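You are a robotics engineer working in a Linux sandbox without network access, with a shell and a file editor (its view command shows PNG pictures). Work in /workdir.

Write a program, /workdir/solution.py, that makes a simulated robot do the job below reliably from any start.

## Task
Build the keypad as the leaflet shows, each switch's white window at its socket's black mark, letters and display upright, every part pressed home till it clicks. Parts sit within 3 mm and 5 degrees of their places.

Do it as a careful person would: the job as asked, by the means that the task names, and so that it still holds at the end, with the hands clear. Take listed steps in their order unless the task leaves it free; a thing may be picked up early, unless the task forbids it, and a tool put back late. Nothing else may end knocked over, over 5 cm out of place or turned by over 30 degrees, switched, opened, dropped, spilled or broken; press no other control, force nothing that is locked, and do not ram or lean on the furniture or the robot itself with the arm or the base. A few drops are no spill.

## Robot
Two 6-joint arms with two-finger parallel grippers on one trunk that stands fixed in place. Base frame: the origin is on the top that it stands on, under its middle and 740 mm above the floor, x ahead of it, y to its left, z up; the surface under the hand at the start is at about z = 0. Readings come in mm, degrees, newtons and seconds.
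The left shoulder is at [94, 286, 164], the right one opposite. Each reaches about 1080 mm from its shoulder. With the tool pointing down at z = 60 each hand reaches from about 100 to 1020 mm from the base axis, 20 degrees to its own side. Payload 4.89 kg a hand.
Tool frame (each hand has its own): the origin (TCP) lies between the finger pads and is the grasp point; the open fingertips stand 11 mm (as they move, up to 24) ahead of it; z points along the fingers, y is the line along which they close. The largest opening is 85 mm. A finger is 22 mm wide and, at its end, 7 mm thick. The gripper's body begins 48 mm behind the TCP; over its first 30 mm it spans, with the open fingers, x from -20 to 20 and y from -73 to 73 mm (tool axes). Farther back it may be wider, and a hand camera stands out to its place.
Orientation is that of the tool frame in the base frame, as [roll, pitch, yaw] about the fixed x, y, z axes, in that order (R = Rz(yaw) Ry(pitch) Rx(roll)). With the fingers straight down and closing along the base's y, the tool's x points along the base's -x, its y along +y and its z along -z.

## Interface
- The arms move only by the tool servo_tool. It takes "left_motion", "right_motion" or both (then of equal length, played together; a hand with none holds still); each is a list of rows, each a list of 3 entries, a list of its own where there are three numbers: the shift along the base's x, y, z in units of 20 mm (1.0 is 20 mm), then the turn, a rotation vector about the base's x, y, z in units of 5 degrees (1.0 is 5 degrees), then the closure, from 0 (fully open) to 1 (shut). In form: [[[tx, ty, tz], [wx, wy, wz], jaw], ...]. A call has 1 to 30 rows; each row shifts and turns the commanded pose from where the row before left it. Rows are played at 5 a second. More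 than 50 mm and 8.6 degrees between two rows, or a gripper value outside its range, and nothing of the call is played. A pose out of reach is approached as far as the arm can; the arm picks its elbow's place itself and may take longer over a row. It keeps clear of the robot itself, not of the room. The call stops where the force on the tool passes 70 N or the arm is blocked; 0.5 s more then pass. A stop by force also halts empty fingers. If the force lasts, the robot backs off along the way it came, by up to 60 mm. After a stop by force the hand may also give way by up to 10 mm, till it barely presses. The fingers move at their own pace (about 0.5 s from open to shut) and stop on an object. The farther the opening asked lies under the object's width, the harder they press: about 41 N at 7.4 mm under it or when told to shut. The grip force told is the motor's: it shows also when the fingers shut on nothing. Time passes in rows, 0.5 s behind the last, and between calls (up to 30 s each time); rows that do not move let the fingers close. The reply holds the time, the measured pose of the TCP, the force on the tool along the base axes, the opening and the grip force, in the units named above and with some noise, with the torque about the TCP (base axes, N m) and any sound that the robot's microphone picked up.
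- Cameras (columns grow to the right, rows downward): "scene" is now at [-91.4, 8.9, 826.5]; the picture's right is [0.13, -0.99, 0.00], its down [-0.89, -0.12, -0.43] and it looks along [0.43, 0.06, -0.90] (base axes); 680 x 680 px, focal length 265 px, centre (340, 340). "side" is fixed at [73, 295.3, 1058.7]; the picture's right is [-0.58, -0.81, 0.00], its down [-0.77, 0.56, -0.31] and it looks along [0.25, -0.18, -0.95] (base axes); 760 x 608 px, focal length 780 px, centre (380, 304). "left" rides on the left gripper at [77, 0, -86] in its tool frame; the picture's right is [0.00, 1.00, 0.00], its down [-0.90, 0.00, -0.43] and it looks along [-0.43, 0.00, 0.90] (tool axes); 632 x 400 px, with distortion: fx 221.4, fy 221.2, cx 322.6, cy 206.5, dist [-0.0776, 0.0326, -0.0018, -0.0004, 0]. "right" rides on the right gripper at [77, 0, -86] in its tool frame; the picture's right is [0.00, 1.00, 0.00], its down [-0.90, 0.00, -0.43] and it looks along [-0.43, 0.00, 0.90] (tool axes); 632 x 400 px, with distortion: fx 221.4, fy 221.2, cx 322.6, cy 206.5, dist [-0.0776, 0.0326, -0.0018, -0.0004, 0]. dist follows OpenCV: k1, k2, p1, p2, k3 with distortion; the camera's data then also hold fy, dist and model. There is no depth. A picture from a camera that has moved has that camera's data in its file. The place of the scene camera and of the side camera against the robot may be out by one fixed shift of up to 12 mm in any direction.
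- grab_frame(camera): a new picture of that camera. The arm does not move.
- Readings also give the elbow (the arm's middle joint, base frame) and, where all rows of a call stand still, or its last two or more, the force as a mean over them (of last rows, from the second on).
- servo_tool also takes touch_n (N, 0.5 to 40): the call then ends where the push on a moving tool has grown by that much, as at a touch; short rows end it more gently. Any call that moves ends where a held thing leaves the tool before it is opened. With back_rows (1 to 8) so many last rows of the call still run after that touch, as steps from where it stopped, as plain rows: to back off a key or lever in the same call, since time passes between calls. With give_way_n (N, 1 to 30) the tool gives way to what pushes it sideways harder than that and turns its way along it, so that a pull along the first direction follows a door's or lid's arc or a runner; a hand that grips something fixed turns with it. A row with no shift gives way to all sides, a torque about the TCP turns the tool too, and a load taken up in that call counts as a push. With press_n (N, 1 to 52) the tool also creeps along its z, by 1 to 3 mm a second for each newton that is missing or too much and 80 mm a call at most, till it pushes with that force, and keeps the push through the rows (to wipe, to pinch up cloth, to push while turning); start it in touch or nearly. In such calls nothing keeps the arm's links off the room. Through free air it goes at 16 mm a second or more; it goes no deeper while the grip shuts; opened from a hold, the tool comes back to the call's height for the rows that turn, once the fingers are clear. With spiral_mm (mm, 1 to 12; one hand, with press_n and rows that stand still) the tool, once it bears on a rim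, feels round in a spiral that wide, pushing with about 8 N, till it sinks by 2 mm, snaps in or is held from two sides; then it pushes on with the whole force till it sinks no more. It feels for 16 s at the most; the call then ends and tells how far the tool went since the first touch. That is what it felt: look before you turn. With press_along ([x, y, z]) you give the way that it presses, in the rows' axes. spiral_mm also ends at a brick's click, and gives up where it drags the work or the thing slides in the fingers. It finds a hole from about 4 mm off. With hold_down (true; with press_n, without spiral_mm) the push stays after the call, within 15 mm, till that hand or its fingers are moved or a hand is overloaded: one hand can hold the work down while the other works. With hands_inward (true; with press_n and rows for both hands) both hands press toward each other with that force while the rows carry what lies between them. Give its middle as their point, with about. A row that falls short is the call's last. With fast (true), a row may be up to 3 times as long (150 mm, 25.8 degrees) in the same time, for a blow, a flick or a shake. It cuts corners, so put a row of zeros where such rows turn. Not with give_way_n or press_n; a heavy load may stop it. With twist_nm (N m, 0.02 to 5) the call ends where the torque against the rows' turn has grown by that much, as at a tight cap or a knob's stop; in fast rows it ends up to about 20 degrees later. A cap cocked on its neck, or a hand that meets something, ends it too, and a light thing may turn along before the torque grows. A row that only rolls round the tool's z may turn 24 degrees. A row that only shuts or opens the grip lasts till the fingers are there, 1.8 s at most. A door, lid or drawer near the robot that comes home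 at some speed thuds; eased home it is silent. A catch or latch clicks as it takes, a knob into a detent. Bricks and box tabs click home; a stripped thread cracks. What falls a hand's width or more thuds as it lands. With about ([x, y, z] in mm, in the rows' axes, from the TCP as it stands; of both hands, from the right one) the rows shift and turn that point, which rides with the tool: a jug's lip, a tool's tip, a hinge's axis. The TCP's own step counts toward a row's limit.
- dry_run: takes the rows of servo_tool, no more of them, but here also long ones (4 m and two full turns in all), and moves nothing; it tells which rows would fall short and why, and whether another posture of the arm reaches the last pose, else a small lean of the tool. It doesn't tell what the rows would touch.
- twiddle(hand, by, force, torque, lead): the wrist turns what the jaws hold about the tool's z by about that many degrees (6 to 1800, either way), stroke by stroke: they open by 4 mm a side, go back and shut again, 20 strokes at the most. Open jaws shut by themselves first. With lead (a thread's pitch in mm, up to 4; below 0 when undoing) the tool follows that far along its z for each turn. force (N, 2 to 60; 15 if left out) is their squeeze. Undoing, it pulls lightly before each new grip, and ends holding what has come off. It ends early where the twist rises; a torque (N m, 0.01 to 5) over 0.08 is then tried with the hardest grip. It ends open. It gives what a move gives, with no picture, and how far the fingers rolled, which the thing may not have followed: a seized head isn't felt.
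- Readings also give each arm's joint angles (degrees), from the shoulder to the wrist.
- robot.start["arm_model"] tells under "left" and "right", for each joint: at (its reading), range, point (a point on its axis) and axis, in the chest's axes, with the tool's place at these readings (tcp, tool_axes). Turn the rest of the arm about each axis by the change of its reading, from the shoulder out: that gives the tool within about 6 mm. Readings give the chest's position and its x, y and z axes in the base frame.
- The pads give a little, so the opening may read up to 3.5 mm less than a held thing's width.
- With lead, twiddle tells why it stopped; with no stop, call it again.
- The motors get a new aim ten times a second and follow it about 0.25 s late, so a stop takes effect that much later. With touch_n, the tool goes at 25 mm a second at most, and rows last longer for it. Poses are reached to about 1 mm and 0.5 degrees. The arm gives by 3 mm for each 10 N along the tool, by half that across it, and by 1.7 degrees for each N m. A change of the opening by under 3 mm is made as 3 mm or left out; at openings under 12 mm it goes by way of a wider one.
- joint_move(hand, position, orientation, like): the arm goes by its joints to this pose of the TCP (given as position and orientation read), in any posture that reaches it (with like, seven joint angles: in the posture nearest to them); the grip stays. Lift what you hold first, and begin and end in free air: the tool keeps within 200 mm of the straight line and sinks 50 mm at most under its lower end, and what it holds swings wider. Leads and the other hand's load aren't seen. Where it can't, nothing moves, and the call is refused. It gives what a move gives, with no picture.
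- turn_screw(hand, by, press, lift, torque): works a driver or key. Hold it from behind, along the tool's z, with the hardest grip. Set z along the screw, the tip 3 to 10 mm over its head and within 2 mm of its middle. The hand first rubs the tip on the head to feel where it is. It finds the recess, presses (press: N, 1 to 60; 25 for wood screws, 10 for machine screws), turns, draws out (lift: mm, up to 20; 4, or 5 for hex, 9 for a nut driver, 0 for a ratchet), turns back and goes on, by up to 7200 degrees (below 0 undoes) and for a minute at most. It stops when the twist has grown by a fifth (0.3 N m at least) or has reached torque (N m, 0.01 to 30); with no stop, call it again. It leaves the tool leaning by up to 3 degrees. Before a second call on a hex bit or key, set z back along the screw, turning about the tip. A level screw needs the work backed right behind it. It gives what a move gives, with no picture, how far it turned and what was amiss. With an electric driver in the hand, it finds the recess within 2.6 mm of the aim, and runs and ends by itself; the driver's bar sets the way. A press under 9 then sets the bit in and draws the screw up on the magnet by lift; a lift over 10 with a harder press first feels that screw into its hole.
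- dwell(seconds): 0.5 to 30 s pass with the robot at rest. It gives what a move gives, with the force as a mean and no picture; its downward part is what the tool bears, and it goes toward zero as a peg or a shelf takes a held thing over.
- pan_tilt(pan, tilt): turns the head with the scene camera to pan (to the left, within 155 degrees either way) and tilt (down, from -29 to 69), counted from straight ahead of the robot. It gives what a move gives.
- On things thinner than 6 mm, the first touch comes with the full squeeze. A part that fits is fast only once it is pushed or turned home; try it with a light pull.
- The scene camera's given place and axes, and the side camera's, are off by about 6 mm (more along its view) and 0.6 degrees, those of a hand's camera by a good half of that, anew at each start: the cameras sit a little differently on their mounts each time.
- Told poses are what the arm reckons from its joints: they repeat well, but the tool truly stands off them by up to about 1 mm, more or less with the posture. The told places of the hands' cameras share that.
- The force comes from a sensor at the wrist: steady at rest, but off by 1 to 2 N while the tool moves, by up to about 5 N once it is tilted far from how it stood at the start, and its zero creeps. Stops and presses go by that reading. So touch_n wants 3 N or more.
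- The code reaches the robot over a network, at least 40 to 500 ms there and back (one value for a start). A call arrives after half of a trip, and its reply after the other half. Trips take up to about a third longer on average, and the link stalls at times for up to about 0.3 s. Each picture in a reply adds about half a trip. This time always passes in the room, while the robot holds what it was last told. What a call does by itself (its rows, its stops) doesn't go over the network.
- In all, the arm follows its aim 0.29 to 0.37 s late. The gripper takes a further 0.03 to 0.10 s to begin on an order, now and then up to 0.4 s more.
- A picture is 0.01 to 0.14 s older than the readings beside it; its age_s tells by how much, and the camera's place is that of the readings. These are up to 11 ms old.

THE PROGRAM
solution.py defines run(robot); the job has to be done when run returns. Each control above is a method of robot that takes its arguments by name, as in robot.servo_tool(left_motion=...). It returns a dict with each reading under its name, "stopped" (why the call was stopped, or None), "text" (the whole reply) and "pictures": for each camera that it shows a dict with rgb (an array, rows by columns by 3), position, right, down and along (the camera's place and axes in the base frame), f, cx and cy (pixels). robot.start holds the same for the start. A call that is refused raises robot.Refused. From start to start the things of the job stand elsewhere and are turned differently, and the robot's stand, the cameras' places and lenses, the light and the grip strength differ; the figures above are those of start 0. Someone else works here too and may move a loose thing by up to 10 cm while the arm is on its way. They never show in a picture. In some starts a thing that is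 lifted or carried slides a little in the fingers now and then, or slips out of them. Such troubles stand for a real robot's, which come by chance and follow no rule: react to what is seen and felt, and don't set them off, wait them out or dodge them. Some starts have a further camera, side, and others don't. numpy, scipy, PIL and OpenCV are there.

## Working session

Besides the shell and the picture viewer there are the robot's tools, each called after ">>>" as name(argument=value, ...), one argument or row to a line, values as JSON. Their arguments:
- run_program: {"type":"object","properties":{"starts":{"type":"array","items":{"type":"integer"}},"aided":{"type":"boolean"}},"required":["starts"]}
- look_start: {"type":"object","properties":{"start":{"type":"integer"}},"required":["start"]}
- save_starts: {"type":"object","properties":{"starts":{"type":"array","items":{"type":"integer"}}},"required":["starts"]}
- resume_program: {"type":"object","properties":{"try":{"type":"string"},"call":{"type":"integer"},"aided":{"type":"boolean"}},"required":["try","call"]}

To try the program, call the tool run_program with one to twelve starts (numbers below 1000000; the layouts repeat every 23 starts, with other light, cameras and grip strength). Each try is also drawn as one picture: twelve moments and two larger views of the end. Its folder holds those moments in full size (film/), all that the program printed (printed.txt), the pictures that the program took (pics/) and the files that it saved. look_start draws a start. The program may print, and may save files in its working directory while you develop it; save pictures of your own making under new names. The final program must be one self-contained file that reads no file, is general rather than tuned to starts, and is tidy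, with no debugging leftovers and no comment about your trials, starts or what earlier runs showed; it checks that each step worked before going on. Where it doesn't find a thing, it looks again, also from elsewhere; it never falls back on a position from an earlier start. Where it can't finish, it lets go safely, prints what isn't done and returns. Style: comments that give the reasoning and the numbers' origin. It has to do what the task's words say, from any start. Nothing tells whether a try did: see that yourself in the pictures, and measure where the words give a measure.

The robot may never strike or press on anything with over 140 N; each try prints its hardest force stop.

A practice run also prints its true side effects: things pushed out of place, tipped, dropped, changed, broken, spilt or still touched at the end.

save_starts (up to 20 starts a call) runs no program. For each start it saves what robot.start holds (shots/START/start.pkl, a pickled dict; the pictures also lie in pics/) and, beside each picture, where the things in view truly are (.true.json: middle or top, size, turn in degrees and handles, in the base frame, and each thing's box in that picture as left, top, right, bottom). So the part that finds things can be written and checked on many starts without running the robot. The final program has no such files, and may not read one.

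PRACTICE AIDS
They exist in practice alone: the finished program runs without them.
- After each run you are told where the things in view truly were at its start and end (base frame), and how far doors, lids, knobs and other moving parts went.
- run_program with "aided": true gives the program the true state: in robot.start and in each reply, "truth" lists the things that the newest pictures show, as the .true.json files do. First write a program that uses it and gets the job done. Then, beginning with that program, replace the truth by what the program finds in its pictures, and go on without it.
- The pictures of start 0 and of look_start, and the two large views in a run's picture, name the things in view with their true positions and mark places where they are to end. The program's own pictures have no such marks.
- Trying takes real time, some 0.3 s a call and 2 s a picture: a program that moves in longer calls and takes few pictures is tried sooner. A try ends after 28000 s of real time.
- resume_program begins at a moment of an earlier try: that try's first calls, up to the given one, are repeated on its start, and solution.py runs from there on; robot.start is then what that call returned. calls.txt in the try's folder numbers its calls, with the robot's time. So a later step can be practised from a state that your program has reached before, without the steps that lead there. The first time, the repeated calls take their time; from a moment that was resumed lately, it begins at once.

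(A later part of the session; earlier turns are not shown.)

```bash
cd /workdir; cat src/60*.py; cat src/70*.py
```

```text
# --------------------------------------------------------------- what the parts look like
# A part's frame lies under the middle of its foot; y points to a switch's window and to the top of
# any lettering, so a part in its place has the case's axes. Sizes come from close-up pictures.

BODY, LIGHT, DARK, CYAN = range(4)          # paints

# Outlines of the bold sans-serif capitals, 141 units high; a bar sets a hole apart.
LETTERS = {
    "A": "113,0 101,36 47,36 35,0 5,0 56,141 91,141 142,0|74,119 54,58 94,58",
    "D": "139,72 131,33 107,9 71,0 14,0 14,141 65,141 97,137 120,123 134,101"
         "|110,72 107,92 98,106 83,115 64,118 43,118 43,23 68,23 85,26 98,36 107,52",
    "F": "43,118 43,74 115,74 115,52 43,52 43,0 14,0 14,141 118,141 118,118",
    "H": "104.6,0 104.6,60.4 43.2,60.4 43.2,0 13.7,0 13.7,140.9 43.2,140.9 43.2,84.8 104.6,84.8 104.6,140.9 "
         "134.1,140.9 134.1,0",
    "J": "52,-2 33,0 19,8 9,20 3,38 32,42 39,26 53,21 66,27 70,44 70,118 42,118 42,141 100,141 100,45 97,25 87,10 72,1",
    "K": "111,0 61,65 43,51 43,0 14,0 14,141 43,141 43,77 107,141 141,141 81,81 146,0",
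    "L": "14,0 14,141 43,141 43,23 119,23 119,0",
    "S": "129,41 125,22 113,9 94,1 68,-2 44,0 26,8 13,20 6,37 34,41 39,32 46,25 69,20 92,25 100,39 96,49 86,55 "
         "62,62 40,68 28,73 20,80 14,90 12,104 16,120 27,133 44,140 69,143 92,141 108,135 119,124 125,108 96,104 "
         "87,118 68,122 48,118 41,105 44,96 52,90 75,84 104,76 118,68 126,56"}

EVEN_LETTERS = ("H", "S")       # these look almost the same turned half round


def block(x0, x1, y0, y1, z):
    return np.array([[x0, y0, z], [x1, y0, z], [x1, y1, z], [x0, y1, z]], float)


def square(width, z):
    return block(-width / 2, width / 2, -width / 2, width / 2, z)


def circle(diameter, z, count=16):
    angles = np.linspace(0, 2 * np.pi, count, endpoint=False)
    return np.c_[diameter / 2 * np.cos(angles), diameter / 2 * np.sin(angles), np.full(count, z)]


def lettering(letter, z):
    """A letter 7.5 mm high, centred on the cap."""
    loops = [np.array([spot.split(",") for spot in loop.split()], float) for loop in LETTERS[letter].split("|")]
    middle = (loops[0].min(0) + loops[0].max(0)) / 2
    return [np.c_[(loop - middle) * 7.5 / 141, np.full(len(loop), z)] for loop in loops]


class Shape:
    """A part as a stack of convex solids with flat faces, and the tilts at which it can lie still."""

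    def __init__(self, kind, solids, marks, tilts, round_=False, letter=None):
        """solids: (lower outline, upper outline, paint). marks: (outlines, paint, the solid that bears it)."""
        self.kind, self.tilts, self.round, self.letter = kind, tilts, round_, letter
        faces = []
        for number, (low, high, paint) in enumerate(solids):
            sides = [np.array([low[k - 1], low[k], high[k], high[k - 1]]) for k in range(len(low))]
            faces += [([face], paint, number) for face in sides + [low[::-1], high]]
        faces += marks
        self.paints, self.solid = (np.array([face[k] for face in faces]) for k in (1, 2))
        self.levels = np.array([[low[0, 2], high[0, 2]] for low, high, _ in solids])
        self.corners = np.concatenate([loop for face in faces for loop in face[0]])
        ends = iter(np.cumsum([0] + [len(loop) for face in faces for loop in face[0]]))
        self.loops = [[slice(start := next(ends), start + len(loop)) for loop in face[0]] for face in faces]
        self.anchors = np.array([face[0][0][0] for face in faces])
        areas = np.array([np.cross(face[0][0], np.roll(face[0][0], -1, 0)).sum(0) for face in faces])
        self.normals = areas * np.where(np.arange(len(faces)) < len(faces) - len(marks), 1,
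                                        np.sign((areas * self.anchors).sum(1)))[:, None]
        self.middle = np.array([0, 0, self.corners[:, 2].max() / 2])
        self.half = np.abs(self.corners - self.middle).max(0)
        self.radius = norm(self.corners - self.middle, axis=1).max()

    def faces_seen(self, eye):
        """The faces turned to an eye (part frame), the farthest solid's first."""
        front = np.flatnonzero(((eye - self.anchors) * self.normals).sum(1) > 0)
        away = np.maximum(self.levels[:, 0] - eye[2], eye[2] - self.levels[:, 1])
        return front[np.argsort(-away[self.solid[front]], kind="stable")]

    def lowest(self, frame):
        return apply(frame, self.corners)[:, 2].min()

    def at_rest(self, middle, yaw, tilt, spin):
        return level(*middle, yaw) @ pose(turn=(0, tilt, 0)) @ level(0, 0, 0, spin) @ pose(-self.middle)


# A switch stands on its thin pin, and falls over easily onto one of its flanks.
SWITCH = Shape("switch",
               [(circle(4, 0, 6), circle(4, 3.4, 6), BODY), (square(13.7, 3.4), square(13.7, 8), BODY),
                (square(15.6, 8), square(15.6, 9), BODY), (square(14.6, 9), square(14, 12.6), BODY),
                (square(14, 12.6), square(12.4, 14.6), BODY), (square(3, 14.6), square(3, 18.1), LIGHT)],
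               [([block(-4, 4, 3.6, 6, 14.6)], LIGHT, 4),
                ([np.array([[-4, 7.25, 9.9], [4, 7.25, 9.9], [4, 7.05, 12.6], [-4, 7.05, 12.6]])], LIGHT, 3),
                ([block(-2.1, 2.1, -0.65, 0.65, 18.2)], LIGHT, 5), ([block(-0.65, 0.65, -2.1, 2.1, 18.2)], LIGHT, 5)],
               (0, 32, 77, 101, 144))
DISPLAY = Shape("display", [(block(-20, 20, -10, 10, 0), block(-20, 20, -10, 10, 12), BODY)],
                [([block(-16.2, 16.2, -7, -4.5, 12)], CYAN, 0), ([block(-15.3, 15.3, -1.3, 4.9, 12)], LIGHT, 0)],
                (0, 90, 180))
KNOB = Shape("knob", [(circle(21.8, 0), circle(21.8, 15), BODY), (circle(21.8, 15), circle(19.8, 16), BODY)],
             [([circle(6.5, 0)[::-1] - [0, 0, 0.01]], DARK, 0)], (0, 90, 180), round_=True)


def cap(letter, paint):
    return Shape("cap", [(square(18, 0), square(16.4, 8), BODY), (square(16.4, 8), square(13.4, 12), BODY)],
                 [(lettering(letter, 12.1), paint, 1), ([square(5, -0.01)], DARK, 0)], (0, 100, 180), letter=letter)


CAPS = {"blue": cap("A", LIGHT), "white": cap("S", DARK), "pink": cap("D", LIGHT), "yellow": cap("F", DARK),
        "green": cap("H", LIGHT), "red": cap("J", LIGHT), "orange": cap("K", DARK), "purple": cap("L", LIGHT)}
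HUES = {"red": 3, "orange": 22, "yellow": 42, "green": 122, "teal": 178, "blue": 222, "purple": 268, "pink": 335}
CYAN_HUE = 200


def shapes_of(colour):
    """The kit's shapes in a colour. The knobs' gold is too near yellow and orange to tell by hue."""
    shapes = [SWITCH] * (colour in HUES) + [KNOB] * (colour in ("yellow", "orange")) + [DISPLAY] * (colour == "black")
    return shapes + ([CAPS[colour]] if colour in CAPS else [])


# How each kind goes in, as felt with the wrist. home: its foot's height over the plate when it has
# clicked. rest: how far over home it stands in its place unpressed. rim: the same if it misses.
# grip: how far up the part the fingertips stay, clear of the plate and the frame. aside: their
# shift toward the case's +x, which keeps the 22 mm wide fingers off the neighbour fitted before.
Seat = namedtuple("Seat", "home rest rim grip aside")
# The pads end 2 mm short of the fingertips. With those under 7.3 mm up a switch, the pads' ends jam
# on its flange; over 10 mm up, they are on its chamfer and squeeze it out.
SEATS = {"switch": Seat(-8.0, 1.2, 4.8, 8.7, 1.5), "cap": Seat(6.3, 1.2, 3.7, 3.0, 2.8),
         "display": Seat(0.0, 1.0, 2.7, 5.0, 0.0), "knob": Seat(2.7, 1.2, 10.3, 5.0, 0.0)}

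# The leaflet's steps in their order; keys are counted from the left, the display being on top.
Step = namedtuple("Step", "name colour shape at")
STEPS = ([Step(f"the {colour} switch", colour, SWITCH, at) for colour, at in
          zip(("red", "yellow", "green", "blue", "purple", "orange", "teal", "pink"), SOCKETS)]
         + [Step("the display", "black", DISPLAY, DISPLAY_AT)]
         + [Step(f"the {colour} cap", colour, shape, at) for (colour, shape), at in zip(CAPS.items(), SOCKETS)]
         + [Step(f"the {side} knob", "yellow", KNOB, at) for side, at in zip(HANDS, SHAFTS)])


# ------------------------------------------------------------ keeping track of the bench

class Spot:
    """A loose part or a tray. A part's shape and frame are known once it has been inspected."""

    def __init__(self, colour, place, shape=None):
        self.votes, self.place, self.size = Counter({colour: 1e-9}), np.array(place), 0.0
        self.shape, self.frame = shape, None
        self.misses = 0
        self.failed = []        # tool poses from which it could not be taken

    @property
    def colour(self):
        return self.votes.most_common(1)[0][0]

    def add(self, blob):
        """Near pictures count far more than distant ones."""
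        weight = blob.range ** -3
        self.votes[blob.colour] += weight
        share = weight / self.votes.total()
        self.misses = 0
        self.size += share * (np.sqrt(blob.narrow * blob.long) - self.size)
        if blob.frame is not None:
            self.frame, self.place = blob.frame, blob.place
        elif self.frame is None:
            self.place += share * (blob.place - self.place)

    def box(self):
        if self.colour == "tray":
            return Box(self.frame, TRAY_HALF - [0, 0, 2], gap=0.5)     # fingertips may come down on its top
        if self.frame is not None:
            return Box(self.frame @ pose(self.shape.middle), self.shape.half, gap=2)
        return Box(pose(self.place + UP), (0, 0, 2), 0.68 * max(self.size, 16))


class Scout:
    """Finds things with the cameras, and notes in the room what each picture shows."""

    def __init__(self, hands):
        self.hands, self.room = hands, hands.room
        self.white = {}
        self.last_seen = None       # where to begin looking for a part that has gone

    def clear_the_view(self):
        """Takes both arms out of the head's view, before anything is known about the bench."""
        hands = self.hands
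        for hand in HANDS:      # at 390 mm the fingers pass over the leaflet, wherever it stands
            hands.shift(hand, UP * max(0, 390 - hands.tool(hand)[2, 3]), step=35)
        for hand in HANDS:      # drawn in before swinging back, so as to miss the wall
            hands.go(hand, Skeleton(hand, np.array([-50, 330, 390, 0, 90, 0])).tools[0])
            hands.park(hand)

    def look_round(self):
        """Finds the big things, calibrates each hand's camera and surveys the bench."""
        hands, room = self.hands, self.room
        for hand in HANDS:
            hands.park(hand)
        self.look_from_head()
        views = []
        for hand in HANDS:
            side = -MIRROR[hand][1]
            self.find_case(hand)
            self.calibrate(hand)
            views += itertools.islice(self.sweep(room.case[:3, 3] + [0, 200 * side, 0], 330, hand), 6)
            views.append(hands.look(apply(room.leaflet, (-60, side * SHEET_WIDTH / 3, 0)), 300, 5, 10, hands=[hand]))
        leaflet, contrast = match_leaflet([view for view in views if view], room.leaflet[:3, 3], 60,
                                          yaw_of(room.leaflet) + np.arange(-6, 7), 3)
        say("leaflet", change(room.leaflet, leaflet), contrast)  # dev
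        if contrast > 0.17:     # a true match gives 0.2 to 0.3
            room.leaflet, room.doubt = leaflet, 4.0

    def look_from_head(self):
        for pan, tilt in ((0, 62), (20, 58), (-20, 58), (0, 69)):
            self.hands.call("pan_tilt", pan=pan, tilt=tilt)
            view = self.hands.picture("scene")
            if self.room.leaflet is None:
                leaflet, contrast = match_leaflet([view], (520, 0), 400, range(-45, 46, 3), 8)
                if contrast < 0.12:
                    continue
                self.room.bench, self.room.leaflet = find_bench(view), leaflet
            case, match = match_case(view, (300, 0), 400, range(0, 360, 5), 3, self.room.tall_boxes())
            say("head", self.room.bench.ravel(), self.room.leaflet[:2, 3], case[:2, 3], yaw_of(case), match)  # dev
            if match > 0.4:
                self.room.case = case
                return
        raise DeadEnd("the case and the leaflet were not both found")

    # -- the case

    def measure_case(self, view, least):
        """Corrects the case's pose from its edges in a picture, if at least that share of them is where it should be."""
        room = self.room
        case, share, _ = fit_edges([view], room.case_edges(view.eye), room.case, (4, 4, 2.5, 2), (5, 5, 1, 3),
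                                   room.tall_boxes() + room.fittings())
        say("   case", *change(room.case, case)[0], change(room.case, case)[1][2], "share", share)  # dev
        if share > least:
            room.case = case
        return share > least

    def find_case(self, hand):
        """Finds the case with a hand's camera, though it may have been pushed a hand's width and turned."""
        room, eyes = self.room, []
        for distance, reach in ((240, 50), (330, 130), (330, 130), (400, 250)):
            view = self.hands.look(room.case[:3, 3], distance, 10, 10, eyes, [hand])
            if view is None:
                continue
            eyes.append(view.eye)
            rough, match = match_case(view, room.case[:3, 3], reach, range(0, 360, 5), 3, room.tall_boxes())
            say("  find case", match)  # dev
            if match > 0.4:
                before = room.case
                room.case = match_case(view, rough[:3, 3], 8, yaw_of(rough) + np.arange(-4, 4.1), 1.5)[0]
                if self.measure_case(view, 0.6):
                    room.case[2, 3] = PLATE_Z
                    return
                room.case = before
        raise Setback("the case is not where it was")

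    def calibrate(self, hand):
        """Finds how the hand's camera really sits, and how it shows white, from six views of the case."""
        room, views = self.room, []
        for x, distance, lean in ((-50, 160, -15), (50, 160, -15), (0, 150, 0), (-50, 150, 25), (50, 150, 0),
                                  (0, 170, -25), (0, 200, -15), (0, 200, 15)):
            view = self.hands.look(apply(room.case, (x, 0, 0)), distance, lean, 10, [v.eye for v in views], [hand])
            seen, match = match_case(view, room.case[:3, 3], 14, [yaw_of(room.case)], 1) if view else (None, 0)
            if match > 0.4:
                view.frame = moved(view.frame, room.case[:3, 3] - seen[:3, 3])
                views.append(view)
            if len(views) == 6:
                break
        if len(views) < 4:
            raise Setback(f"the {hand} camera had too few views of the case")
        case, share, mount = fit_edges(views, room.case_edges(), room.case, (6, 4, 4, 2.5, 2), (5, 5, 0.1, 3),
                                       room.tall_boxes(), remount=True)
        say(hand, "calibrated", case[:3, 3], yaw_of(case), share, *change(np.eye(4), mount))  # dev
        if share < 0.87:        # nearly all agree, unless the case was moved meanwhile
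            raise Setback(f"the {hand} camera's views of the case disagree")
        room.case, self.hands.mount[hand] = case, mount
        plate = apply(case, grid(np.arange(-110, 111, 10), [-36, 0], 0))
        self.white[hand] = np.median(np.concatenate(
            [tint(view.sample(view.rgb, plate)).reshape(-1, 2)[view.sees(plate.reshape(-1, 3))] for view in views]), 0)

    # -- loose things

    def note(self, view):
        """Brings the spots up to date with a picture; gives each spot's blob in it."""
        room, seen = self.room, {}
        blobs = find_blobs(view, self.white[view.hand], room)
        for blob in (blob for blob in blobs if not blob.is_cut):
            is_tray = blob.colour == "tray"
            known = [(norm(spot.place - blob.place), k) for k, spot in enumerate(room.spots)
                     if (spot.colour == "tray") == is_tray and spot not in seen]
            distance, k = min(known, default=(np.inf, 0))
            if distance > (30 if is_tray else 12 + 0.015 * blob.range):
                room.spots.append(Spot(blob.colour, blob.place))
                k = -1
            room.spots[k].add(blob)
            seen[room.spots[k]] = blob
        for spot in [spot for spot in room.spots if spot not in seen]:
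            outline = (apply(spot.frame, block(-90, 90, -34, 34, 0)) if spot.colour == "tray"
                       else spot.place + square(24, 0))
            if (norm(spot.place - view.eye) < 400 and room.shows(view, outline).all()
                    and not room.case_box().hides(view.eye, outline).any()
                    and all(norm(blob.place - spot.place) > 16 for blob in blobs)):
                spot.misses += 1
                if spot.misses >= (5 if spot.colour == "tray" else 2):
                    say("   gone", spot.colour, spot.place)  # dev
                    room.spots.remove(spot)
        return seen

    def sweep(self, middle, radius, hand=None):
        """Looks over the bench, round middle first, and gives each picture as it is taken."""
        room = self.room
        places = grid(np.arange(room.bench[0, 0] + 15, room.bench[1, 0], 30), np.arange(-780, 781, 30), 9).reshape(-1, 3)
        places = places[norm(places - middle, axis=1) < 1.5 * radius]
        solid = room.tall_boxes() + [Box(pose(SHOULDER * m), (0, 0, 200), 70) for m in MIRROR.values()]
        places = places[np.min([box.distance(places) for box in solid], axis=0) > 5]
        places[room.case_box().distance(places) < 0, 2] += PLATE_Z
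        eyes = []
        while len(places):
            apart = norm(places[:, None] - places, axis=-1)
            worth = (apart < 140) @ np.exp(-(norm(places - middle, axis=1) / radius) ** 2)
            side = -MIRROR[hand or self.hands.active][1]
            best = np.argmax(worth * np.where(side * places[:, 1] > -60, 1, 0.01 if hand else 0.4))
            view = self.hands.look(places[best], 280, 15, 15, eyes[-1:], hand and [hand])
            unseen = apart[best] > (20 if view else 70)
            if view:
                eyes.append(view.eye)
                self.note(view)
                shown = np.all([room.shows(view, places + corner) for corner in square(24, 0)], axis=0)
                shown &= ~room.case_box().hides(view.eye, places)
                unseen &= ~shown | (norm(places - view.eye, axis=1) > 430)
                yield view
            places = places[unseen]

    def inspect(self, spot, limit, expected=None):
        """Looks at a spot closely from two sides or more, until it is clear what lies there and how.

        limit is the share of the pictures that may stay unexplained. expected is a step whose part may
        be in its place, where its outline has to be drawn rather than found.
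        """
        room, sightings, eyes = self.room, [], []
        spot.shape = spot.frame = None
        # Seen from the side, a tipped switch may hide all its white marks; hence the view from above.
        for distance, lean in ((115, -30), (115, -30), (150, 0), (115, -30), (115, -30), (115, -30)):
            view = self.hands.look(spot.place, distance, lean, 8, eyes)
            if view is None:
                continue
            eyes.append(view.eye)
            if expected:
                frame = moved(room.home(expected), SEATS[expected.shape.kind].rest * UP)
                if not shows_colour(view, self.white[view.hand], expected, frame):
                    say("  not at home", shows_colour.share)  # dev
                    return False
                sightings.append((view, hull_of(view.project(apply(frame, expected.shape.corners)))))
            elif blob := self.note(view).get(spot):
                sightings.append((view, blob.hull))
            elif spot not in room.spots:
                return False
            if len(sightings) < 2 or sightings[-1][0] is not view:
                continue
            floors = room.floors_at(spot.place)
            shape, frame, unexplained, lead = recognise(sightings, spot.colour, spot.place, floors)
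            say("  seen", spot.colour, shape.kind, frame[:3, 3], "yaw", yaw_of(frame), "tilt", tilt_of(frame), "un", unexplained, "lead", lead, "size", spot.size)  # dev
            if unexplained > limit:     # it may have been moved between the pictures
                del sightings[0]
                continue
            spot.shape, spot.frame = shape, grounded(shape, frame, floors)
            spot.place = apply(spot.frame, shape.middle)
            if lead > 0.25 or len(sightings) > 3:
                break
        return spot.shape is not None

    def find(self, step):
        """The spot of the part for a step, freshly inspected."""
        room = self.room
        usual_size = {"switch": 15.5, "cap": 18.0, "knob": 23.0, "display": 32.0}[step.shape.kind]

        def is_it(spot):
            return spot.shape is step.shape and (step.shape is KNOB or spot.colour == step.colour)

        def sweeps():
            """Each number is how often a spot may have been looked at in vain, and still be worth a look."""
            yield 0
            for middle, radius, patience in ((self.last_seen, 100, 0), (None, 450, 0), (None, 700, 1)):
                middle = room.case[:3, 3] if middle is None else middle
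                yield from (patience for _ in self.sweep(middle, radius))
                yield patience + 1

        own_place = Spot(step.colour, apply(room.home(step), step.shape.middle))
        if self.last_seen is not None and norm((self.last_seen - own_place.place)[:2]) < 40:
            if self.inspect(own_place, 0.4, step) and is_it(own_place):
                room.spots = [spot for spot in room.spots if norm(spot.place - own_place.place) > 14] + [own_place]
                return own_place
        looks = Counter()
        for patience in sweeps():
            while likely := [spot for spot in room.spots if looks[spot] <= patience and (
                    is_it(spot) or (patience or not spot.shape) and spot.votes[step.colour] > 0.15 * spot.votes.total())]:
                spot = min(likely, key=lambda s: (not is_it(s), abs(s.size - usual_size)))
                self.last_seen = spot.place.copy()
                # A part by itself leaves under 0.14 unexplained; among others it leaves more.
                if self.inspect(spot, 0.22 + 0.1 * patience) and is_it(spot):
                    return spot
                looks[spot] += 1
        raise DeadEnd(f"{step.name} was not found")
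```

```bash
cd /workdir; cat src/65*.py
```

```text
# ------------------------------------------------------------------- finding the parts

WOOD_TINT = np.array([0.165, -0.23])        # of the bench, against the white plate
TRAY_HALF = np.array([78.5, 22.5, 7.0])


class Blob:
    """A patch of a picture that stands out from the wood."""

    def __init__(self, view, room, colour, pixels, is_cut):
        self.colour, self.is_cut = colour, is_cut
        self.hull = hull_of(pixels)
        self.place = view.on_plane(middle_of(self.hull), 9)[0]      # a part's middle is some 9 mm up
        if room.case_box().hides(view.eye, self.place[None])[0]:
            self.place = view.on_plane(middle_of(self.hull), PLATE_Z + 9)[0]
        elif room.case_box().hides(view.eye, self.place[None] - 8 * UP)[0]:
            self.is_cut = True
        self.range = norm(self.place - view.eye)
        # Its size across the line of sight, in mm; half a pixel all round belongs to it too.
        rays = view.rays(np.concatenate([self.hull + step for step in itertools.product((-0.5, 0.5), repeat=2)]))
        outline = Box.rod(view.eye, self.place, 0).local(view.eye + rays * self.range)[:, :2].astype(np.float32)
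        self.narrow, self.long = sorted(cv2.minAreaRect(outline)[1])
        self.fill = len(pixels) / (cv2.contourArea(self.hull) + cv2.arcLength(self.hull, True) / 2 + 1)
        self.frame = None       # a tray's pose


def middle_of(outline):
    moments = cv2.moments(hull_of(outline))
    return np.array([moments["m10"], moments["m01"]]) / moments["m00"] if moments["m00"] else outline.mean(0)


def hue_of(rgb, white):
    balanced = np.float32(rgb / np.exp([white[0], 0, white[1]]))
    return cv2.cvtColor(balanced.reshape(-1, 1, 3), cv2.COLOR_RGB2HSV)[:, 0, 0].reshape(balanced.shape[:-1])


def colour_masks(view, white):
    """Which pixels are coloured, grey and dark, and their hues. white is the camera's tint of the white plate."""
    smooth = cv2.GaussianBlur(view.rgb.astype(np.float32), (0, 0), 0.6)
    # Glare greys the wood and shadows darken it, so grey and dark are judged against the 100 mm around.
    small = cv2.resize(view.rgb, None, fx=0.25, fy=0.25, interpolation=cv2.INTER_AREA)
    span = 2 * int(np.clip(50 * view.focal[0] / view.eye[2] / 4, 2, 20)) + 1
    around = cv2.resize(cv2.medianBlur(small, span), view.rgb.shape[1::-1])
    tints = tint(smooth) - white
    woodiness, usual = (t @ WOOD_TINT / (WOOD_TINT @ WOOD_TINT) for t in (tints, tint(around) - white))
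    is_coloured = norm(tints - np.clip(woodiness, 0, 1.6)[..., None] * WOOD_TINT, axis=-1) > 0.24
    is_grey = ~is_coloured & (woodiness < 0.48 * np.clip(usual, 0.6, 1.1))
    is_dark = ~is_coloured & (smooth[..., 0] < 0.42 * around[..., 0])
    return is_coloured, is_grey, is_dark, hue_of(smooth, white)


def hull_of(pixels):
    return cv2.convexHull(np.float32(pixels))[:, 0]


def silhouette(view, points):
    """The pixels that a convex thing with these corners covers."""
    outline = np.round(hull_of(view.project(points))).astype(np.int32)
    return cv2.fillConvexPoly(np.zeros(view.rgb.shape[:2], np.uint8), outline, 1) > 0


def shows_colour(view, white, step, frame):
    """Whether a picture has the colour of a step's part where that part would be.

    A coloured part fills 0.4 of its outline or more, what would show in its stead under 0.2. The
    white cap (0.75) has to outdo the plate round the yellow switch (0.5). The display is known by its cyan bar.
    """
    is_coloured, _, is_dark, hues = colour_masks(view, white)
    corners = apply(frame, block(-17, 17, -9, -2.5, 12) if step.shape is DISPLAY else step.shape.corners)
    inside = silhouette(view, corners[corners[:, 2] > PLATE_Z - 1])
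    if step.colour == "white":
        fits, least = ~is_coloured & ~is_dark, 0.62
    else:
        fits, least = is_coloured & (np.abs(wrapped(hues - HUES.get(step.colour, CYAN_HUE))) < 18), 0.28
    shows_colour.share = fits[inside].mean() if inside.any() else 0  # dev
    return fits[inside].sum() > least * inside.sum()


def without_fitted(view, room, is_coloured, hues):
    """The coloured pixels less those of the keypad itself, so that a part dropped on it still shows."""
    own_hues = {**HUES, "black": CYAN_HUE, "white": HUES["yellow"]}     # the yellow switch shows under the white cap
    covers = [(room.fitted_box(step), own_hues[step.colour]) for step in room.fitted]
    covers.append((room.fittings()[0], HUES["green"]))                  # the board in the display's frame
    loose, covered = is_coloured.copy(), np.zeros_like(is_coloured)
    for box, hue in covers:
        corners = apply(box.frame, (box.half + 2.5) * list(itertools.product((-1, 1), repeat=3)))
        if view.sees(corners, border=-20).any():
            cover = silhouette(view, corners)
            loose &= ~cover | (np.abs(wrapped(hues - hue)) > 32)
            covered |= cover
    # Where two colours meet, a fringe of a third is left.
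    return loose & (~covered | (cv2.morphologyEx(loose.astype(np.uint8), cv2.MORPH_OPEN, np.ones((5, 5))) > 0))


def find_blobs(view, white, room):
    """The blobs on the bench and on the case that have the size of a part or of a foam tray."""
    rows, columns = view.rgb.shape[:2]
    ground = view.on_plane(grid(np.arange(1, columns + 2, 3.0), np.arange(1, rows + 2, 3.0), 0)[..., :2], 2)
    near = room.shows(view, ground, border=-3)
    beside_case = near.copy()
    for box in (room.case_box(), *room.fittings()):
        beside_case[beside_case] = ~Box(box.frame, box.half + 2).hides(view.eye, ground[beside_case])
    near, beside_case = (np.kron(m.reshape(-1, (columns + 3) // 3), np.ones((3, 3), bool))[:rows, :columns]
                         for m in (near, beside_case))
    is_coloured, is_grey, is_dark, hues = colour_masks(view, white)
    is_bluish = is_coloured & (np.abs(hues - 220) < 55)
    blobs = []
    # The black display comes with its grey and bluish glints and its cyan bar.
    for colour, mask, usable, least, most in (("black", is_grey | is_dark | is_bluish, beside_case, 26, 58),
                                              (None, without_fitted(view, room, is_coloured, hues), near, 11, 40),
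                                              ("white", is_grey & ~is_dark, beside_case, 13, 36)):
        rim = cv2.erode(usable.astype(np.uint8), np.ones((3, 3)), borderValue=0) == 0
        _, labels, stats, _ = cv2.connectedComponentsWithStats((mask & usable).astype(np.uint8))
        for number in sorted(np.flatnonzero(stats[1:, 4] >= 14) + 1, key=lambda k: -stats[k, 4]):
            x, y, width, height, _ = stats[number]
            pixels = np.argwhere(labels[y:y + height, x:x + width] == number)[:, ::-1] + [x, y]
            inside = pixels[:, 1], pixels[:, 0]
            blob = Blob(view, room, colour, pixels, rim[inside].any())
            if colour is None:
                hue = hue_of(view.rgb[inside].mean(0), white)
                blob.colour = min(HUES, key=lambda name: abs(wrapped(hue - HUES[name])))
            if colour == "black" and (is_dark[inside].mean() < 0.15 or is_bluish[inside].mean() > 0.45):
                continue
            if least < blob.long < most and blob.narrow > 9 and blob.fill > 0.4:
                # A glint on a part, or the fringe where it meets the wood, is no part of its own.
                if all(norm(blob.place - other.place) > max(14, other.long / 2) for other in blobs if other.frame is None):
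                    blobs.append(blob)
            elif colour == "white" and not blob.is_cut:
                middle, sides, yaw = cv2.minAreaRect(view.on_plane(blob.hull, 12)[:, :2].astype(np.float32))
                if np.all(np.abs(sorted(sides, reverse=True) - 2 * TRAY_HALF[:2] - 4) < 13):
                    blob.colour, blob.place = "tray", np.r_[middle, TRAY_HALF[2]]
                    blob.frame = level(*blob.place, yaw + 90 * (sides[0] < sides[1]))
                    blobs.append(blob)
    return blobs


class Patch:
    """The piece of a picture round a part, to be compared with drawings of that part."""

    # For each paint, how much a face resists getting darker, paler and changed in hue: shade and
    # glare do the first two, and nothing the third. Thin dark letters blur into their ground.
    STIFFNESS = np.array([(0.07, 0.2, 1), (0.15, 3, 3), (0.1, 0.2, 0.2), (0.1, 0.3, 1)])
    FINE = 4        # drawings are made this many times finer than the picture

    def __init__(self, view, outline, span=60, window=None):
        """outline: pixels that bound the part. span: the most pixels to work with.

        window: pixels that bound what the fingers leave to be seen.
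        """
        self.view, self.middle = view, middle_of(outline)
        extent = np.ptp(outline, axis=0)
        self.scale = min(1.0, span / (1.3 * extent.max() + 8))
        self.size = np.ceil((1.3 * extent + 8) * self.scale).astype(int)
        self.corner = np.round((outline.min(0) + outline.max(0) - self.size / self.scale) / 2)
        warp = np.c_[np.eye(2) / self.scale, self.corner]
        smooth = cv2.GaussianBlur(view.rgb.astype(np.float32), (0, 0), 0.6 / self.scale)
        image = cv2.warpAffine(smooth, warp, tuple(self.size), flags=cv2.INTER_LINEAR | cv2.WARP_INVERSE_MAP,
                               borderMode=cv2.BORDER_REPLICATE)
        self.blur = np.hypot(0.6, 0.7 * self.scale)          # ours and the lens's
        inside = self.mask(outline)
        shown = np.ones_like(inside) if window is None else self.mask(window)
        body = np.median(image[inside & shown > 0], axis=0)
        inside = cv2.dilate(inside, cv2.getStructuringElement(cv2.MORPH_ELLIPSE, (5, 5))) | 1 - shown
        behind = cv2.inpaint(np.round(image).astype(np.uint8), inside, 2, cv2.INPAINT_TELEA)
        behind = np.where(inside[..., None], behind, image)
        unit = np.percentile(image.max(2), 90)
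        self.shown = np.flatnonzero(shown)
        self.image, self.behind = image[shown > 0] / unit, behind[shown > 0] / unit
        self.paints = np.array([body / unit, (1, 1, 1), (0.3, 0.3, 0.3), (0.35, 0.75, 0.9)])
        axes = [np.linalg.qr(np.c_[paint, (1, 1, 1.001), (1, -1, 0)])[0].T for paint in self.paints]
        self.stiffness = self.STIFFNESS[..., None] * axes
        self.contrast = ((self.image - self.behind) ** 2).sum()
        self.cell = np.kron(np.arange(self.size.prod()).reshape(self.size[::-1]), np.ones((self.FINE,) * 2, int)).ravel()

    def mask(self, outline):
        corners = np.round((outline - self.corner) * self.scale).astype(np.int32)
        return cv2.fillConvexPoly(np.zeros(self.size[::-1], np.uint8), corners, 1)

    @classmethod
    def around(cls, view, shape, frame, margin, window=None):
        """The patch where a part is expected, give or take margin pixels."""
        pixels = view.project(apply(frame, shape.corners))
        grown = np.concatenate([pixels + step for step in circle(2 * margin, 0, 8)[:, :2]])
        return cls(view, hull_of(grown), window=window)

    def misfit(self, shape, frame):
        """Picture less drawing. Light and glints vary, so each face takes the colour that fits it best."""
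        faces = shape.faces_seen(apply(inv(frame), self.view.eye))
        pixels = ((self.view.project(apply(frame, shape.corners)) - self.corner) * self.scale + 0.5) * self.FINE - 0.5
        pixels = np.round(16 * pixels).astype(np.int32)
        canvas = np.zeros(self.size[::-1] * self.FINE, np.uint8)
        for number, face in enumerate(faces, 1):
            cv2.fillPoly(canvas, [pixels[loop] for loop in shape.loops[face]], number, shift=4)
        count = len(faces) + 1
        cover = np.bincount(self.cell * count + canvas.ravel(), minlength=self.size.prod() * count)
        cover = cover.astype(np.float32).reshape(*self.size[::-1], count) / self.FINE ** 2
        cover = cv2.GaussianBlur(cover, (5, 5), self.blur).reshape(-1, count)[self.shown]
        wanted, cover, paints = self.image - cover[:, :1] * self.behind, cover[:, 1:], shape.paints[faces]
        wanted -= cover @ self.paints[paints]
        springs = self.stiffness[paints] * np.sqrt(cover.sum(0) + 5)[:, None, None]
        system = np.kron(cover.T @ cover, np.eye(3)).reshape(count - 1, 3, count - 1, 3)
        system[np.arange(count - 1), :, np.arange(count - 1)] += springs.transpose(0, 2, 1) @ springs
        tints = np.linalg.solve(system.reshape(3 * count - 3, -1), (cover.T @ wanted).ravel()).reshape(-1, 3)
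        self.drawing = self.image - wanted + cover @ tints  # dev
        strain = np.zeros((len(shape.paints), 3))
        strain[faces] = (springs @ tints[..., None])[..., 0]
        return np.r_[wanted - cover @ tints, strain].ravel()


def refine(shape, patches, frame, slack, axes=np.eye(4), rounds=6):
    """Improves a part's pose against the patches (Levenberg-Marquardt); gives it with its cost.

    slack: how far it may shift along and turn about the axes before that costs as much as noise.
    """
    middle, slack = apply(frame, shape.middle), np.array(slack, float)
    free = np.flatnonzero(slack)
    nudge = np.array([0.2, 0.2, 0.2, 1.5, 1.5, 1.5])

    def placed(x):
        step = pose(axes[:3, :3] @ x[:3] + middle, axes[:3, :3] @ x[3:])
        return step @ pose(-middle) @ frame

    def misfit(x):      # 0.15: a pixel's noise, allowing for what neighbouring pixels share
        return np.concatenate([patch.misfit(shape, placed(x)) for patch in patches] + [0.15 * x[free] / slack[free]])

    x = np.zeros(6)
    errors = misfit(x)
    for _ in range(rounds):
        slopes = np.array([(misfit(x + nudge * np.eye(6)[k]) - misfit(x - nudge * np.eye(6)[k])) / 2 for k in free])
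        step = np.zeros(6)
        step[free] = -np.linalg.solve(slopes @ slopes.T + 1e-4 * np.eye(len(free)), slopes @ errors) * nudge[free]
        tries = [(misfit(x + share * step), share) for share in (0.4, 1, 2.2)]
        better, share = min(tries, key=lambda t: t[0] @ t[0])
        gain = 1 - (better @ better) / (errors @ errors)
        if gain > 0:
            x, errors = x + share * step, better
        if gain < 0.003:
            break
    return placed(x), errors @ errors


def centred(shape, frame, patches):
    """The frame shifted so that the part's outline has its middle where the patches have theirs."""
    system, right = 1e-3 * np.eye(3), np.zeros(3)
    for patch in patches:
        view = patch.view
        drawn, seen = view.rays([middle_of(view.project(apply(frame, shape.corners))), patch.middle])
        across = np.eye(3) - np.outer(seen, seen)
        system += across
        right += across @ (seen - drawn) * norm(apply(frame, shape.middle) - view.eye)
    return moved(frame, np.linalg.solve(system, right))


def track(views, shape, frame, slack, axes=np.eye(4), window=None):
    """A part's pose near where it is expected, and the share of what is there that it leaves unexplained."""
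    for margin in (2.5, 0.5):
        patches = [Patch.around(view, shape, frame, margin, window) for view in views]
        frame, cost = refine(shape, patches, frame, slack, axes)
    track.debug = patches  # dev
    return frame, cost / sum(patch.contrast for patch in patches)


@cache
def inked(letter):
    """A cap's letter, blurred as by the lens, at 25 pixels to the mm."""
    canvas = np.zeros((400, 400), np.float32)
    cv2.fillPoly(canvas, [np.int32(16 * (25 * loop[:, :2] + 199.5)) for loop in lettering(letter, 0)], 1, shift=4)
    return cv2.GaussianBlur(canvas, (0, 0), 25 * 0.4)


def ink_at(letter, spots):
    return map_coordinates(inked(letter), [25 * spots[..., 1] + 199.5, 25 * spots[..., 0] + 199.5], order=1)


def legibility(view, shape, frame):
    """How well a cap's top matches its letter standing as the frame says, give or take 1.5 mm; 1 at best."""
    wide, narrow = (grid(steps, steps, 12.1) for steps in (np.arange(-6, 6.1, 0.25), np.arange(-4.5, 4.6, 0.25)))
    photo = view.sample(view.rgb.mean(2, dtype=np.float32), apply(frame, wide))
    ink = 1 if LIGHT in shape.paints else -1
    return cv2.matchTemplate(photo, ink * ink_at(shape.letter, narrow), cv2.TM_CCOEFF_NORMED).max()


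def uprightness(view, letter, frame):
    """About 1 if the letter on a cap stands as the frame says, and -1 if it stands on its head.

    H and S differ from themselves turned half round by a fraction of a pixel. What is left when the
    turned picture is taken from the picture shows just that, whatever the blur and the light.
    """
    steps = np.linspace(-5, 5, 41)
    spots = grid(steps * 0.85, steps, 12.1)
    brightness = view.rgb.mean(2)
    left, top = np.maximum(view.project(apply(frame, spots)).min((0, 1)).astype(int) - 8, 0)

    def photo(shift):
        pixels = view.project(apply(frame, spots + [*shift, 0])) - [left, top]
        return map_coordinates(brightness[top:top + 70, left:left + 70], pixels.T[::-1], order=3, mode="nearest")

    def drawing(shift):
        return ink_at(letter, spots + [*shift, 0]).T

    def halves(sample):
        """What stays and what changes in a half turn about the best middle, light's slope apart."""
        def changing(x):
            image = sample(x[:2]) + (spots[..., :2] @ x[2:]).T
            return (image - image[::-1, ::-1]).ravel()
        fit = least_squares(changing, np.full(4, 0.01))
        image = sample(fit.x[:2])
        return (image + image[::-1, ::-1] - 2 * image.mean()).ravel(), fit.fun

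    (even, odd), (drawn_even, drawn_odd) = halves(photo), halves(drawing)
    return (odd @ drawn_odd / (drawn_odd @ drawn_odd)) / (even @ drawn_even / (drawn_even @ drawn_even))


def hovering(shape, frame, floors):
    """How far a part is over the nearest of the heights that it may be lying at."""
    return min((shape.lowest(frame) - floor for floor in floors), key=abs)


def grounded(shape, frame, floors):
    """The frame put level and down on its floor, if it is nearly so."""
    if tilt_of(frame) < 8:
        frame = shape.at_rest(apply(frame, shape.middle), yaw_of(frame), 0, 0)
    over = hovering(shape, frame, floors)
    return moved(frame, -over * UP) if abs(over) < (2 if len(floors) > 1 else 4) else frame


def recognise(sightings, colour, place, floors):
    """What a thing is and how it lies, from (view, its outline there) in two pictures or more.

    Gives the shape, its frame, the share left unexplained, and by what share the next best answer
    fits worse.
    """
    rough, exact = ([Patch(view, outline, span) for view, outline in sightings] for span in (26, 60))
    trials = []
    for shape in shapes_of(colour):
        place = apply(centred(shape, shape.at_rest(place, 0, 0, 0), rough), shape.middle)
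        rests = [(tilt, (0, 90, 180, 270) if tilt % 180 and not shape.round else (0,)) for tilt in shape.tilts]
        if shape is SWITCH and len(floors) > 1:     # a hole can hold it corner down, or on its head
            rests += [(90, (45, 135, 225, 315)), (180, (0,))]
        for tilt, spins in rests:
            tipped = tilt % 180 > 0
            yaws = range(0, 360, 18) if tipped or not shape.round else (0,)
            frames = [centred(shape, shape.at_rest(place, yaw, tilt, spin), rough) for yaw in yaws for spin in spins]
            costs = [sum((patch.misfit(shape, frame) ** 2).sum() for patch in rough) for frame in frames]
            trials += [(shape, frames[k]) for k in np.argsort(costs)[:3]]
    slack = (9, 9, 9, 2, 2, 90)
    trials = [(shape, *refine(shape, rough, frame, (9, 9, 9, 0, 0, 90), rounds=3)) for shape, frame in trials]
    trials = [(shape, *refine(shape, exact, frame, slack, rounds=3))
              for shape, frame, _ in sorted(trials, key=lambda t: t[2])[:5]]
    shape, frame, cost = min(trials, key=lambda t: t[2])
    leads = [c / cost - 1 for s, f, c in trials if s is not shape or f[:3, 2] @ frame[:3, 2] < 0.95]
    recognise.debug = exact, [(t[0].kind, round(tilt_of(t[1])), round(t[2] / cost, 2)) for t in trials]  # dev

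    views, is_even = [view for view, _ in sightings], shape.letter in EVEN_LETTERS
    over = hovering(shape, frame, floors)
    if abs(over) > 1.5 and PLATE_Z not in floors:       # an outline may lack a flank that mirrors the wood
        frame = min((track(views, shape, start, slack) for start in (frame, moved(frame, -over * UP))),
                    key=lambda t: t[1])[0]
    exact = [Patch.around(view, shape, frame, 0.5) for view in views]
    spins = (0,) if shape.round else (0, 180) if shape is DISPLAY else (0, 90) if is_even else (0, 90, 180, 270)
    frames = [frame @ level(0, 0, 0, spin) for spin in spins]
    stands = tilt_of(frame) < 45        # of a part that has to be stood up first, the spin does not matter yet
    if stands and shape.letter:         # a letter is read by itself, so that the cap's surroundings cannot sway it
        scores = [np.mean([legibility(view, shape, turned) for view in views]) for turned in frames]
        frames = [frames[np.argmax(scores)]]
        leads.append(4 * np.diff(sorted(scores))[-1])       # D and K match themselves turned by 0.1 less
    turns = sorted((refine(shape, exact, turned, slack) for turned in frames), key=lambda t: t[1])
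    frame, cost = turns[0]
    leads += [c / cost - 1 for _, c in turns[1:] if stands]
    if stands and is_even:
        upright = np.mean([np.clip(uprightness(view, shape.letter, frame), -1, 1) for view in views])
        frame = frame @ level(0, 0, 0, 180 * (upright < 0))
        leads.append(abs(upright))
    return shape, frame, cost / sum(patch.contrast for patch in exact), min(leads, default=1.0)
```

```bash
cd /workdir; cat src/80*.py
```

```text
# ------------------------------------------------------------------ choosing a grasp
# A hold is a part's pose in the tool frame. Parts are always taken and set down straight from above,
# by way of a gate: the same pose, high enough for the hand's camera to see both part and place.

FINGER_PLAY = 4.5       # between each finger and the part as the hand comes down, and as it leaves
LEANS = (0, -14, 14, -27, 27, -39, 39, -50, 50)
Grasp = namedtuple("Grasp", "hand hold width rest")     # rest: the pose to set it down in; None if it can be fitted


def gate(tool):
    return moved(tool, 40 * UP)


def fitting_tools(step, hold):
    """Tool poses in the case's frame that put a held part home; a round one may be turned any way."""
    spins = range(0, 360, 15) if step.shape.round else (0,)
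    return [level(*step.at, SEATS[step.shape.kind].home, spin) @ inv(hold) for spin in spins]


def pressing_tools(step, lean):
    """Tool poses in the case's frame that put the shut fingers' tips on top of a part at home."""
    top = SEATS[step.shape.kind].home + 2 * step.shape.middle[2]
    return [level(*step.at, top, yaw) @ pose(turn=(0, lean, 0)) @ FINGERS_DOWN @ pose((0, 0, -fingertip(0)))
            for yaw in range(0, 360, 30)]


def width_in(shape, hold):
    return np.ptp(apply(hold, shape.corners)[:, 1])


def fitting_holds(shape):
    """The holds in which a part can be pressed home, each with a cost.

    There is no room for fingers between the keys, so these close across the row. A lean gives
    the pads less of the part, and a switch has only 5 mm to offer them.
    """
    seat = SEATS[shape.kind]
    spins = range(0, 360, 15) if shape.round else (0, 90, 180, 270) if shape is DISPLAY else (0, 180)
    for spin, lean in itertools.product(spins, (0,) if shape is SWITCH else (0, -10, 10)):
        tool = pose((seat.aside, 0, seat.grip + 0.5 * FINGER_HALF * abs(np.sin(np.radians(lean))))) @ level(
            0, 0, 0, spin) @ pose(turn=(0, lean, 0)) @ FINGERS_DOWN
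        width = width_in(shape, inv(tool))
        yield inv(tool @ pose((0, 0, -fingertip(width)))), 4 * abs(lean) + 2 * width


def carrying_holds(shape, frame):
    """Holds in which to move a part that cannot be fitted as it lies, each with a resting pose and a cost.

    With the fingers closing along the line that it has tipped about, a change of the hand's lean
    sets it down more upright. Any other hold only gets it out of a tight corner. A flat part is
    let go 20 degrees early and falls onto its face, since fingers that lean more would miss it.
    """
    early = 0 if shape is SWITCH else 20
    middle, tilt = apply(frame, shape.middle), tilt_of(frame)
    tipped = 10 < tilt < 170
    heading = np.degrees(np.arctan2(frame[1, 2], frame[0, 2])) if tipped else yaw_of(frame)
    for yaw, lean, aside in itertools.product(range(0, 360, 15), LEANS, (0, -4, 4, -8, 8)):
        tool = level(*middle, heading + yaw) @ pose(turn=(0, lean, 0)) @ FINGERS_DOWN
        hold = inv(tool) @ frame
        is_square = np.abs(hold[1, :3]).max() > 0.97 or shape.round and abs(hold[1, 2]) < 0.2
        # A display on its back has to go over its long edge; off the short one it would fall back.
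        can_turn = is_square and (yaw % 180 == 0 if tipped else shape is not DISPLAY or yaw % 180 == 90)
        for new_tilt in [t + early for t in shape.tilts if can_turn and 10 + early < tilt - t < 105] + [tilt]:
            turn = (new_tilt - tilt) * (-1 if tipped and yaw else 1)
            if abs(lean + turn) > 56:
                continue
            # Both poses with the part's middle at the origin, to see how deep the fingers may go.
            tools = [pose(turn=(0, angle, 0)) @ FINGERS_DOWN for angle in (lean, lean + turn)]
            deepest = min((-shape.lowest(t @ hold) - 2 + aside * t[2, 0] - FINGER_HALF * abs(t[2, 0])) / -t[2, 2]
                          for t in tools)
            left_to_do = 0 if new_tilt < 25 else 0.7 if new_tilt < 45 else 1.2 if new_tilt < 125 else 2.2
            # The tips go well past a switch's flange, which is about its middle, or end level with it.
            for depth in {min(deepest, most) for most in (4.5, 0.4)} if deepest > -3 else ():
                shifted = pose((-aside, 0, fingertip(width_in(shape, hold)) - depth)) @ hold
                rest = moved(tools[1] @ hold, -shape.lowest(tools[1] @ hold) * UP)
                yield shifted, rest, (150 * left_to_do + 200 * (new_tilt == tilt) + 200 * (not is_square)
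                                      + max(abs(lean), abs(lean + turn)) - 12 * depth + 0.7 * aside ** 2
                                      + width_in(shape, hold))


class Planner:
    """Chooses the hand, the hold and, where a part must be turned or moved first, a place for that."""

    def __init__(self, hands):
        self.hands, self.room = hands, hands.room

    def room_for(self, hand, tools, opening, boxes):
        """The room that the arm has at each tool pose and at its gate."""
        postures = np.array([posture_of(hand, t) for tool in tools for t in (tool, gate(tool))])
        return self.hands.room_at(hand, postures, opening, 1.0, boxes, loaded=False).reshape(-1, 2).min(1)

    def travel(self, hand, tools):
        return np.array([norm((posture_of(hand, tool) - self.hands.posture(hand)) * POSTURE_MM) for tool in tools])

    def on_case(self, hand, tools, width):
        """Those of some tool poses in the case's frame that the hand can take, the best first."""
        placed = [self.room.case @ tool for tool in tools]
        room = self.room_for(hand, placed, width + 2 * FINGER_PLAY, self.room.tall_boxes())
        order = np.argsort(0.02 * self.travel(hand, placed) - np.minimum(room, 15))
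        return [tools[k] for k in order if room[k] > 0]

    def resting_poses(self, hand, shape, hold, rest, near):
        """Free places on the bench, within easy reach of both arms, to set a part down in the pose rest."""
        places = grid(np.arange(200, 601, 25), np.arange(-450, 451, 25), 9).reshape(-1, 3)
        tall = self.room.tall_boxes()
        free = np.min([box.distance(places) - 70 * any(box.frame is t.frame for t in tall) for box in
                       self.room.boxes()[len(tall):] + tall]
                      + [norm(places - SHOULDER * m * [1, 1, 0], axis=1) - 230 for m in MIRROR.values()], axis=0)
        cost = 0.3 * norm(places - near, axis=1) + 0.1 * np.abs(places[:, 1]) - 6 * np.minimum(free, 65)
        places = [places[k] for k in np.argsort(cost)[:40:3] if free[k] > 30]
        rests = [level(*place[:2], 0, yaw) @ rest for place in places for yaw in range(0, 360, 30)]
        if not rests:
            return []
        tools = [rest @ inv(hold) for rest in rests]
        room = self.room_for(hand, tools, width_in(shape, hold) + 2 * FINGER_PLAY, self.room.boxes())
        leans = np.array([np.abs(posture_of(hand, tool)[3:] - [0, 90, 0]) @ [1, 1.5, 0.2] for tool in tools])
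        order = np.argsort(np.arange(len(rests)) // 12 * 10 + leans + 0.03 * self.travel(hand, tools))
        return [rests[k] for k in order if room[k] > 0]

    def grasps(self, spot, step):
        """The grasps that there is room for, the best first."""
        shape, frame, boxes = spot.shape, spot.frame, self.room.boxes(but=spot)
        fitting = [(hold, None, cost) for hold, cost in fitting_holds(shape)] * bool(tilt_of(frame) < 45)
        for options in (fitting, carrying_holds(shape, frame)):
            options, ranked = list(options), []
            tools = np.array([frame @ inv(hold) for hold, _, _ in options]).reshape(-1, 4, 4)
            widths = np.array([width_in(shape, hold) for hold, _, _ in options])
            costs = np.array([cost for _, _, cost in options])
            for failed in spot.failed:
                costs += 120 * (np.einsum("nij,ij->n", tools[:, :3, :3], failed[:3, :3]) > 2.95)
            for hand, width in itertools.product(HANDS, set(np.ceil(widths))):
                chosen = np.flatnonzero(np.ceil(widths) == width)
                room = self.room_for(hand, tools[chosen], width + 2 * FINGER_PLAY, boxes)
                reach = norm(spot.place - SHOULDER * MIRROR[hand])      # a stretched arm is less exact
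                extra = (30 * (hand != self.hands.active) + 0.3 * max(0, reach - 550) - 4 * np.minimum(room, 5)
                         + 0.01 * self.travel(hand, tools[chosen]))
                ranked += [(costs[k] + more, hand, k) for k, more, fits in zip(chosen, extra, room > 0) if fits]
            for cost, hand, k in sorted(ranked):
                hold, rest, _ = options[k]
                if self.room_for(hand, [tools[k]], widths[k], boxes)[0] < 0:
                    continue        # the fingers would close on a neighbour as well
                if rest is None and cost < 260 and self.on_case(hand, fitting_tools(step, hold), widths[k]):
                    yield Grasp(hand, hold, widths[k], None)
                elif rest is not None and self.resting_poses(hand, shape, hold, rest, spot.place):
                    yield Grasp(hand, hold, widths[k], rest)
```

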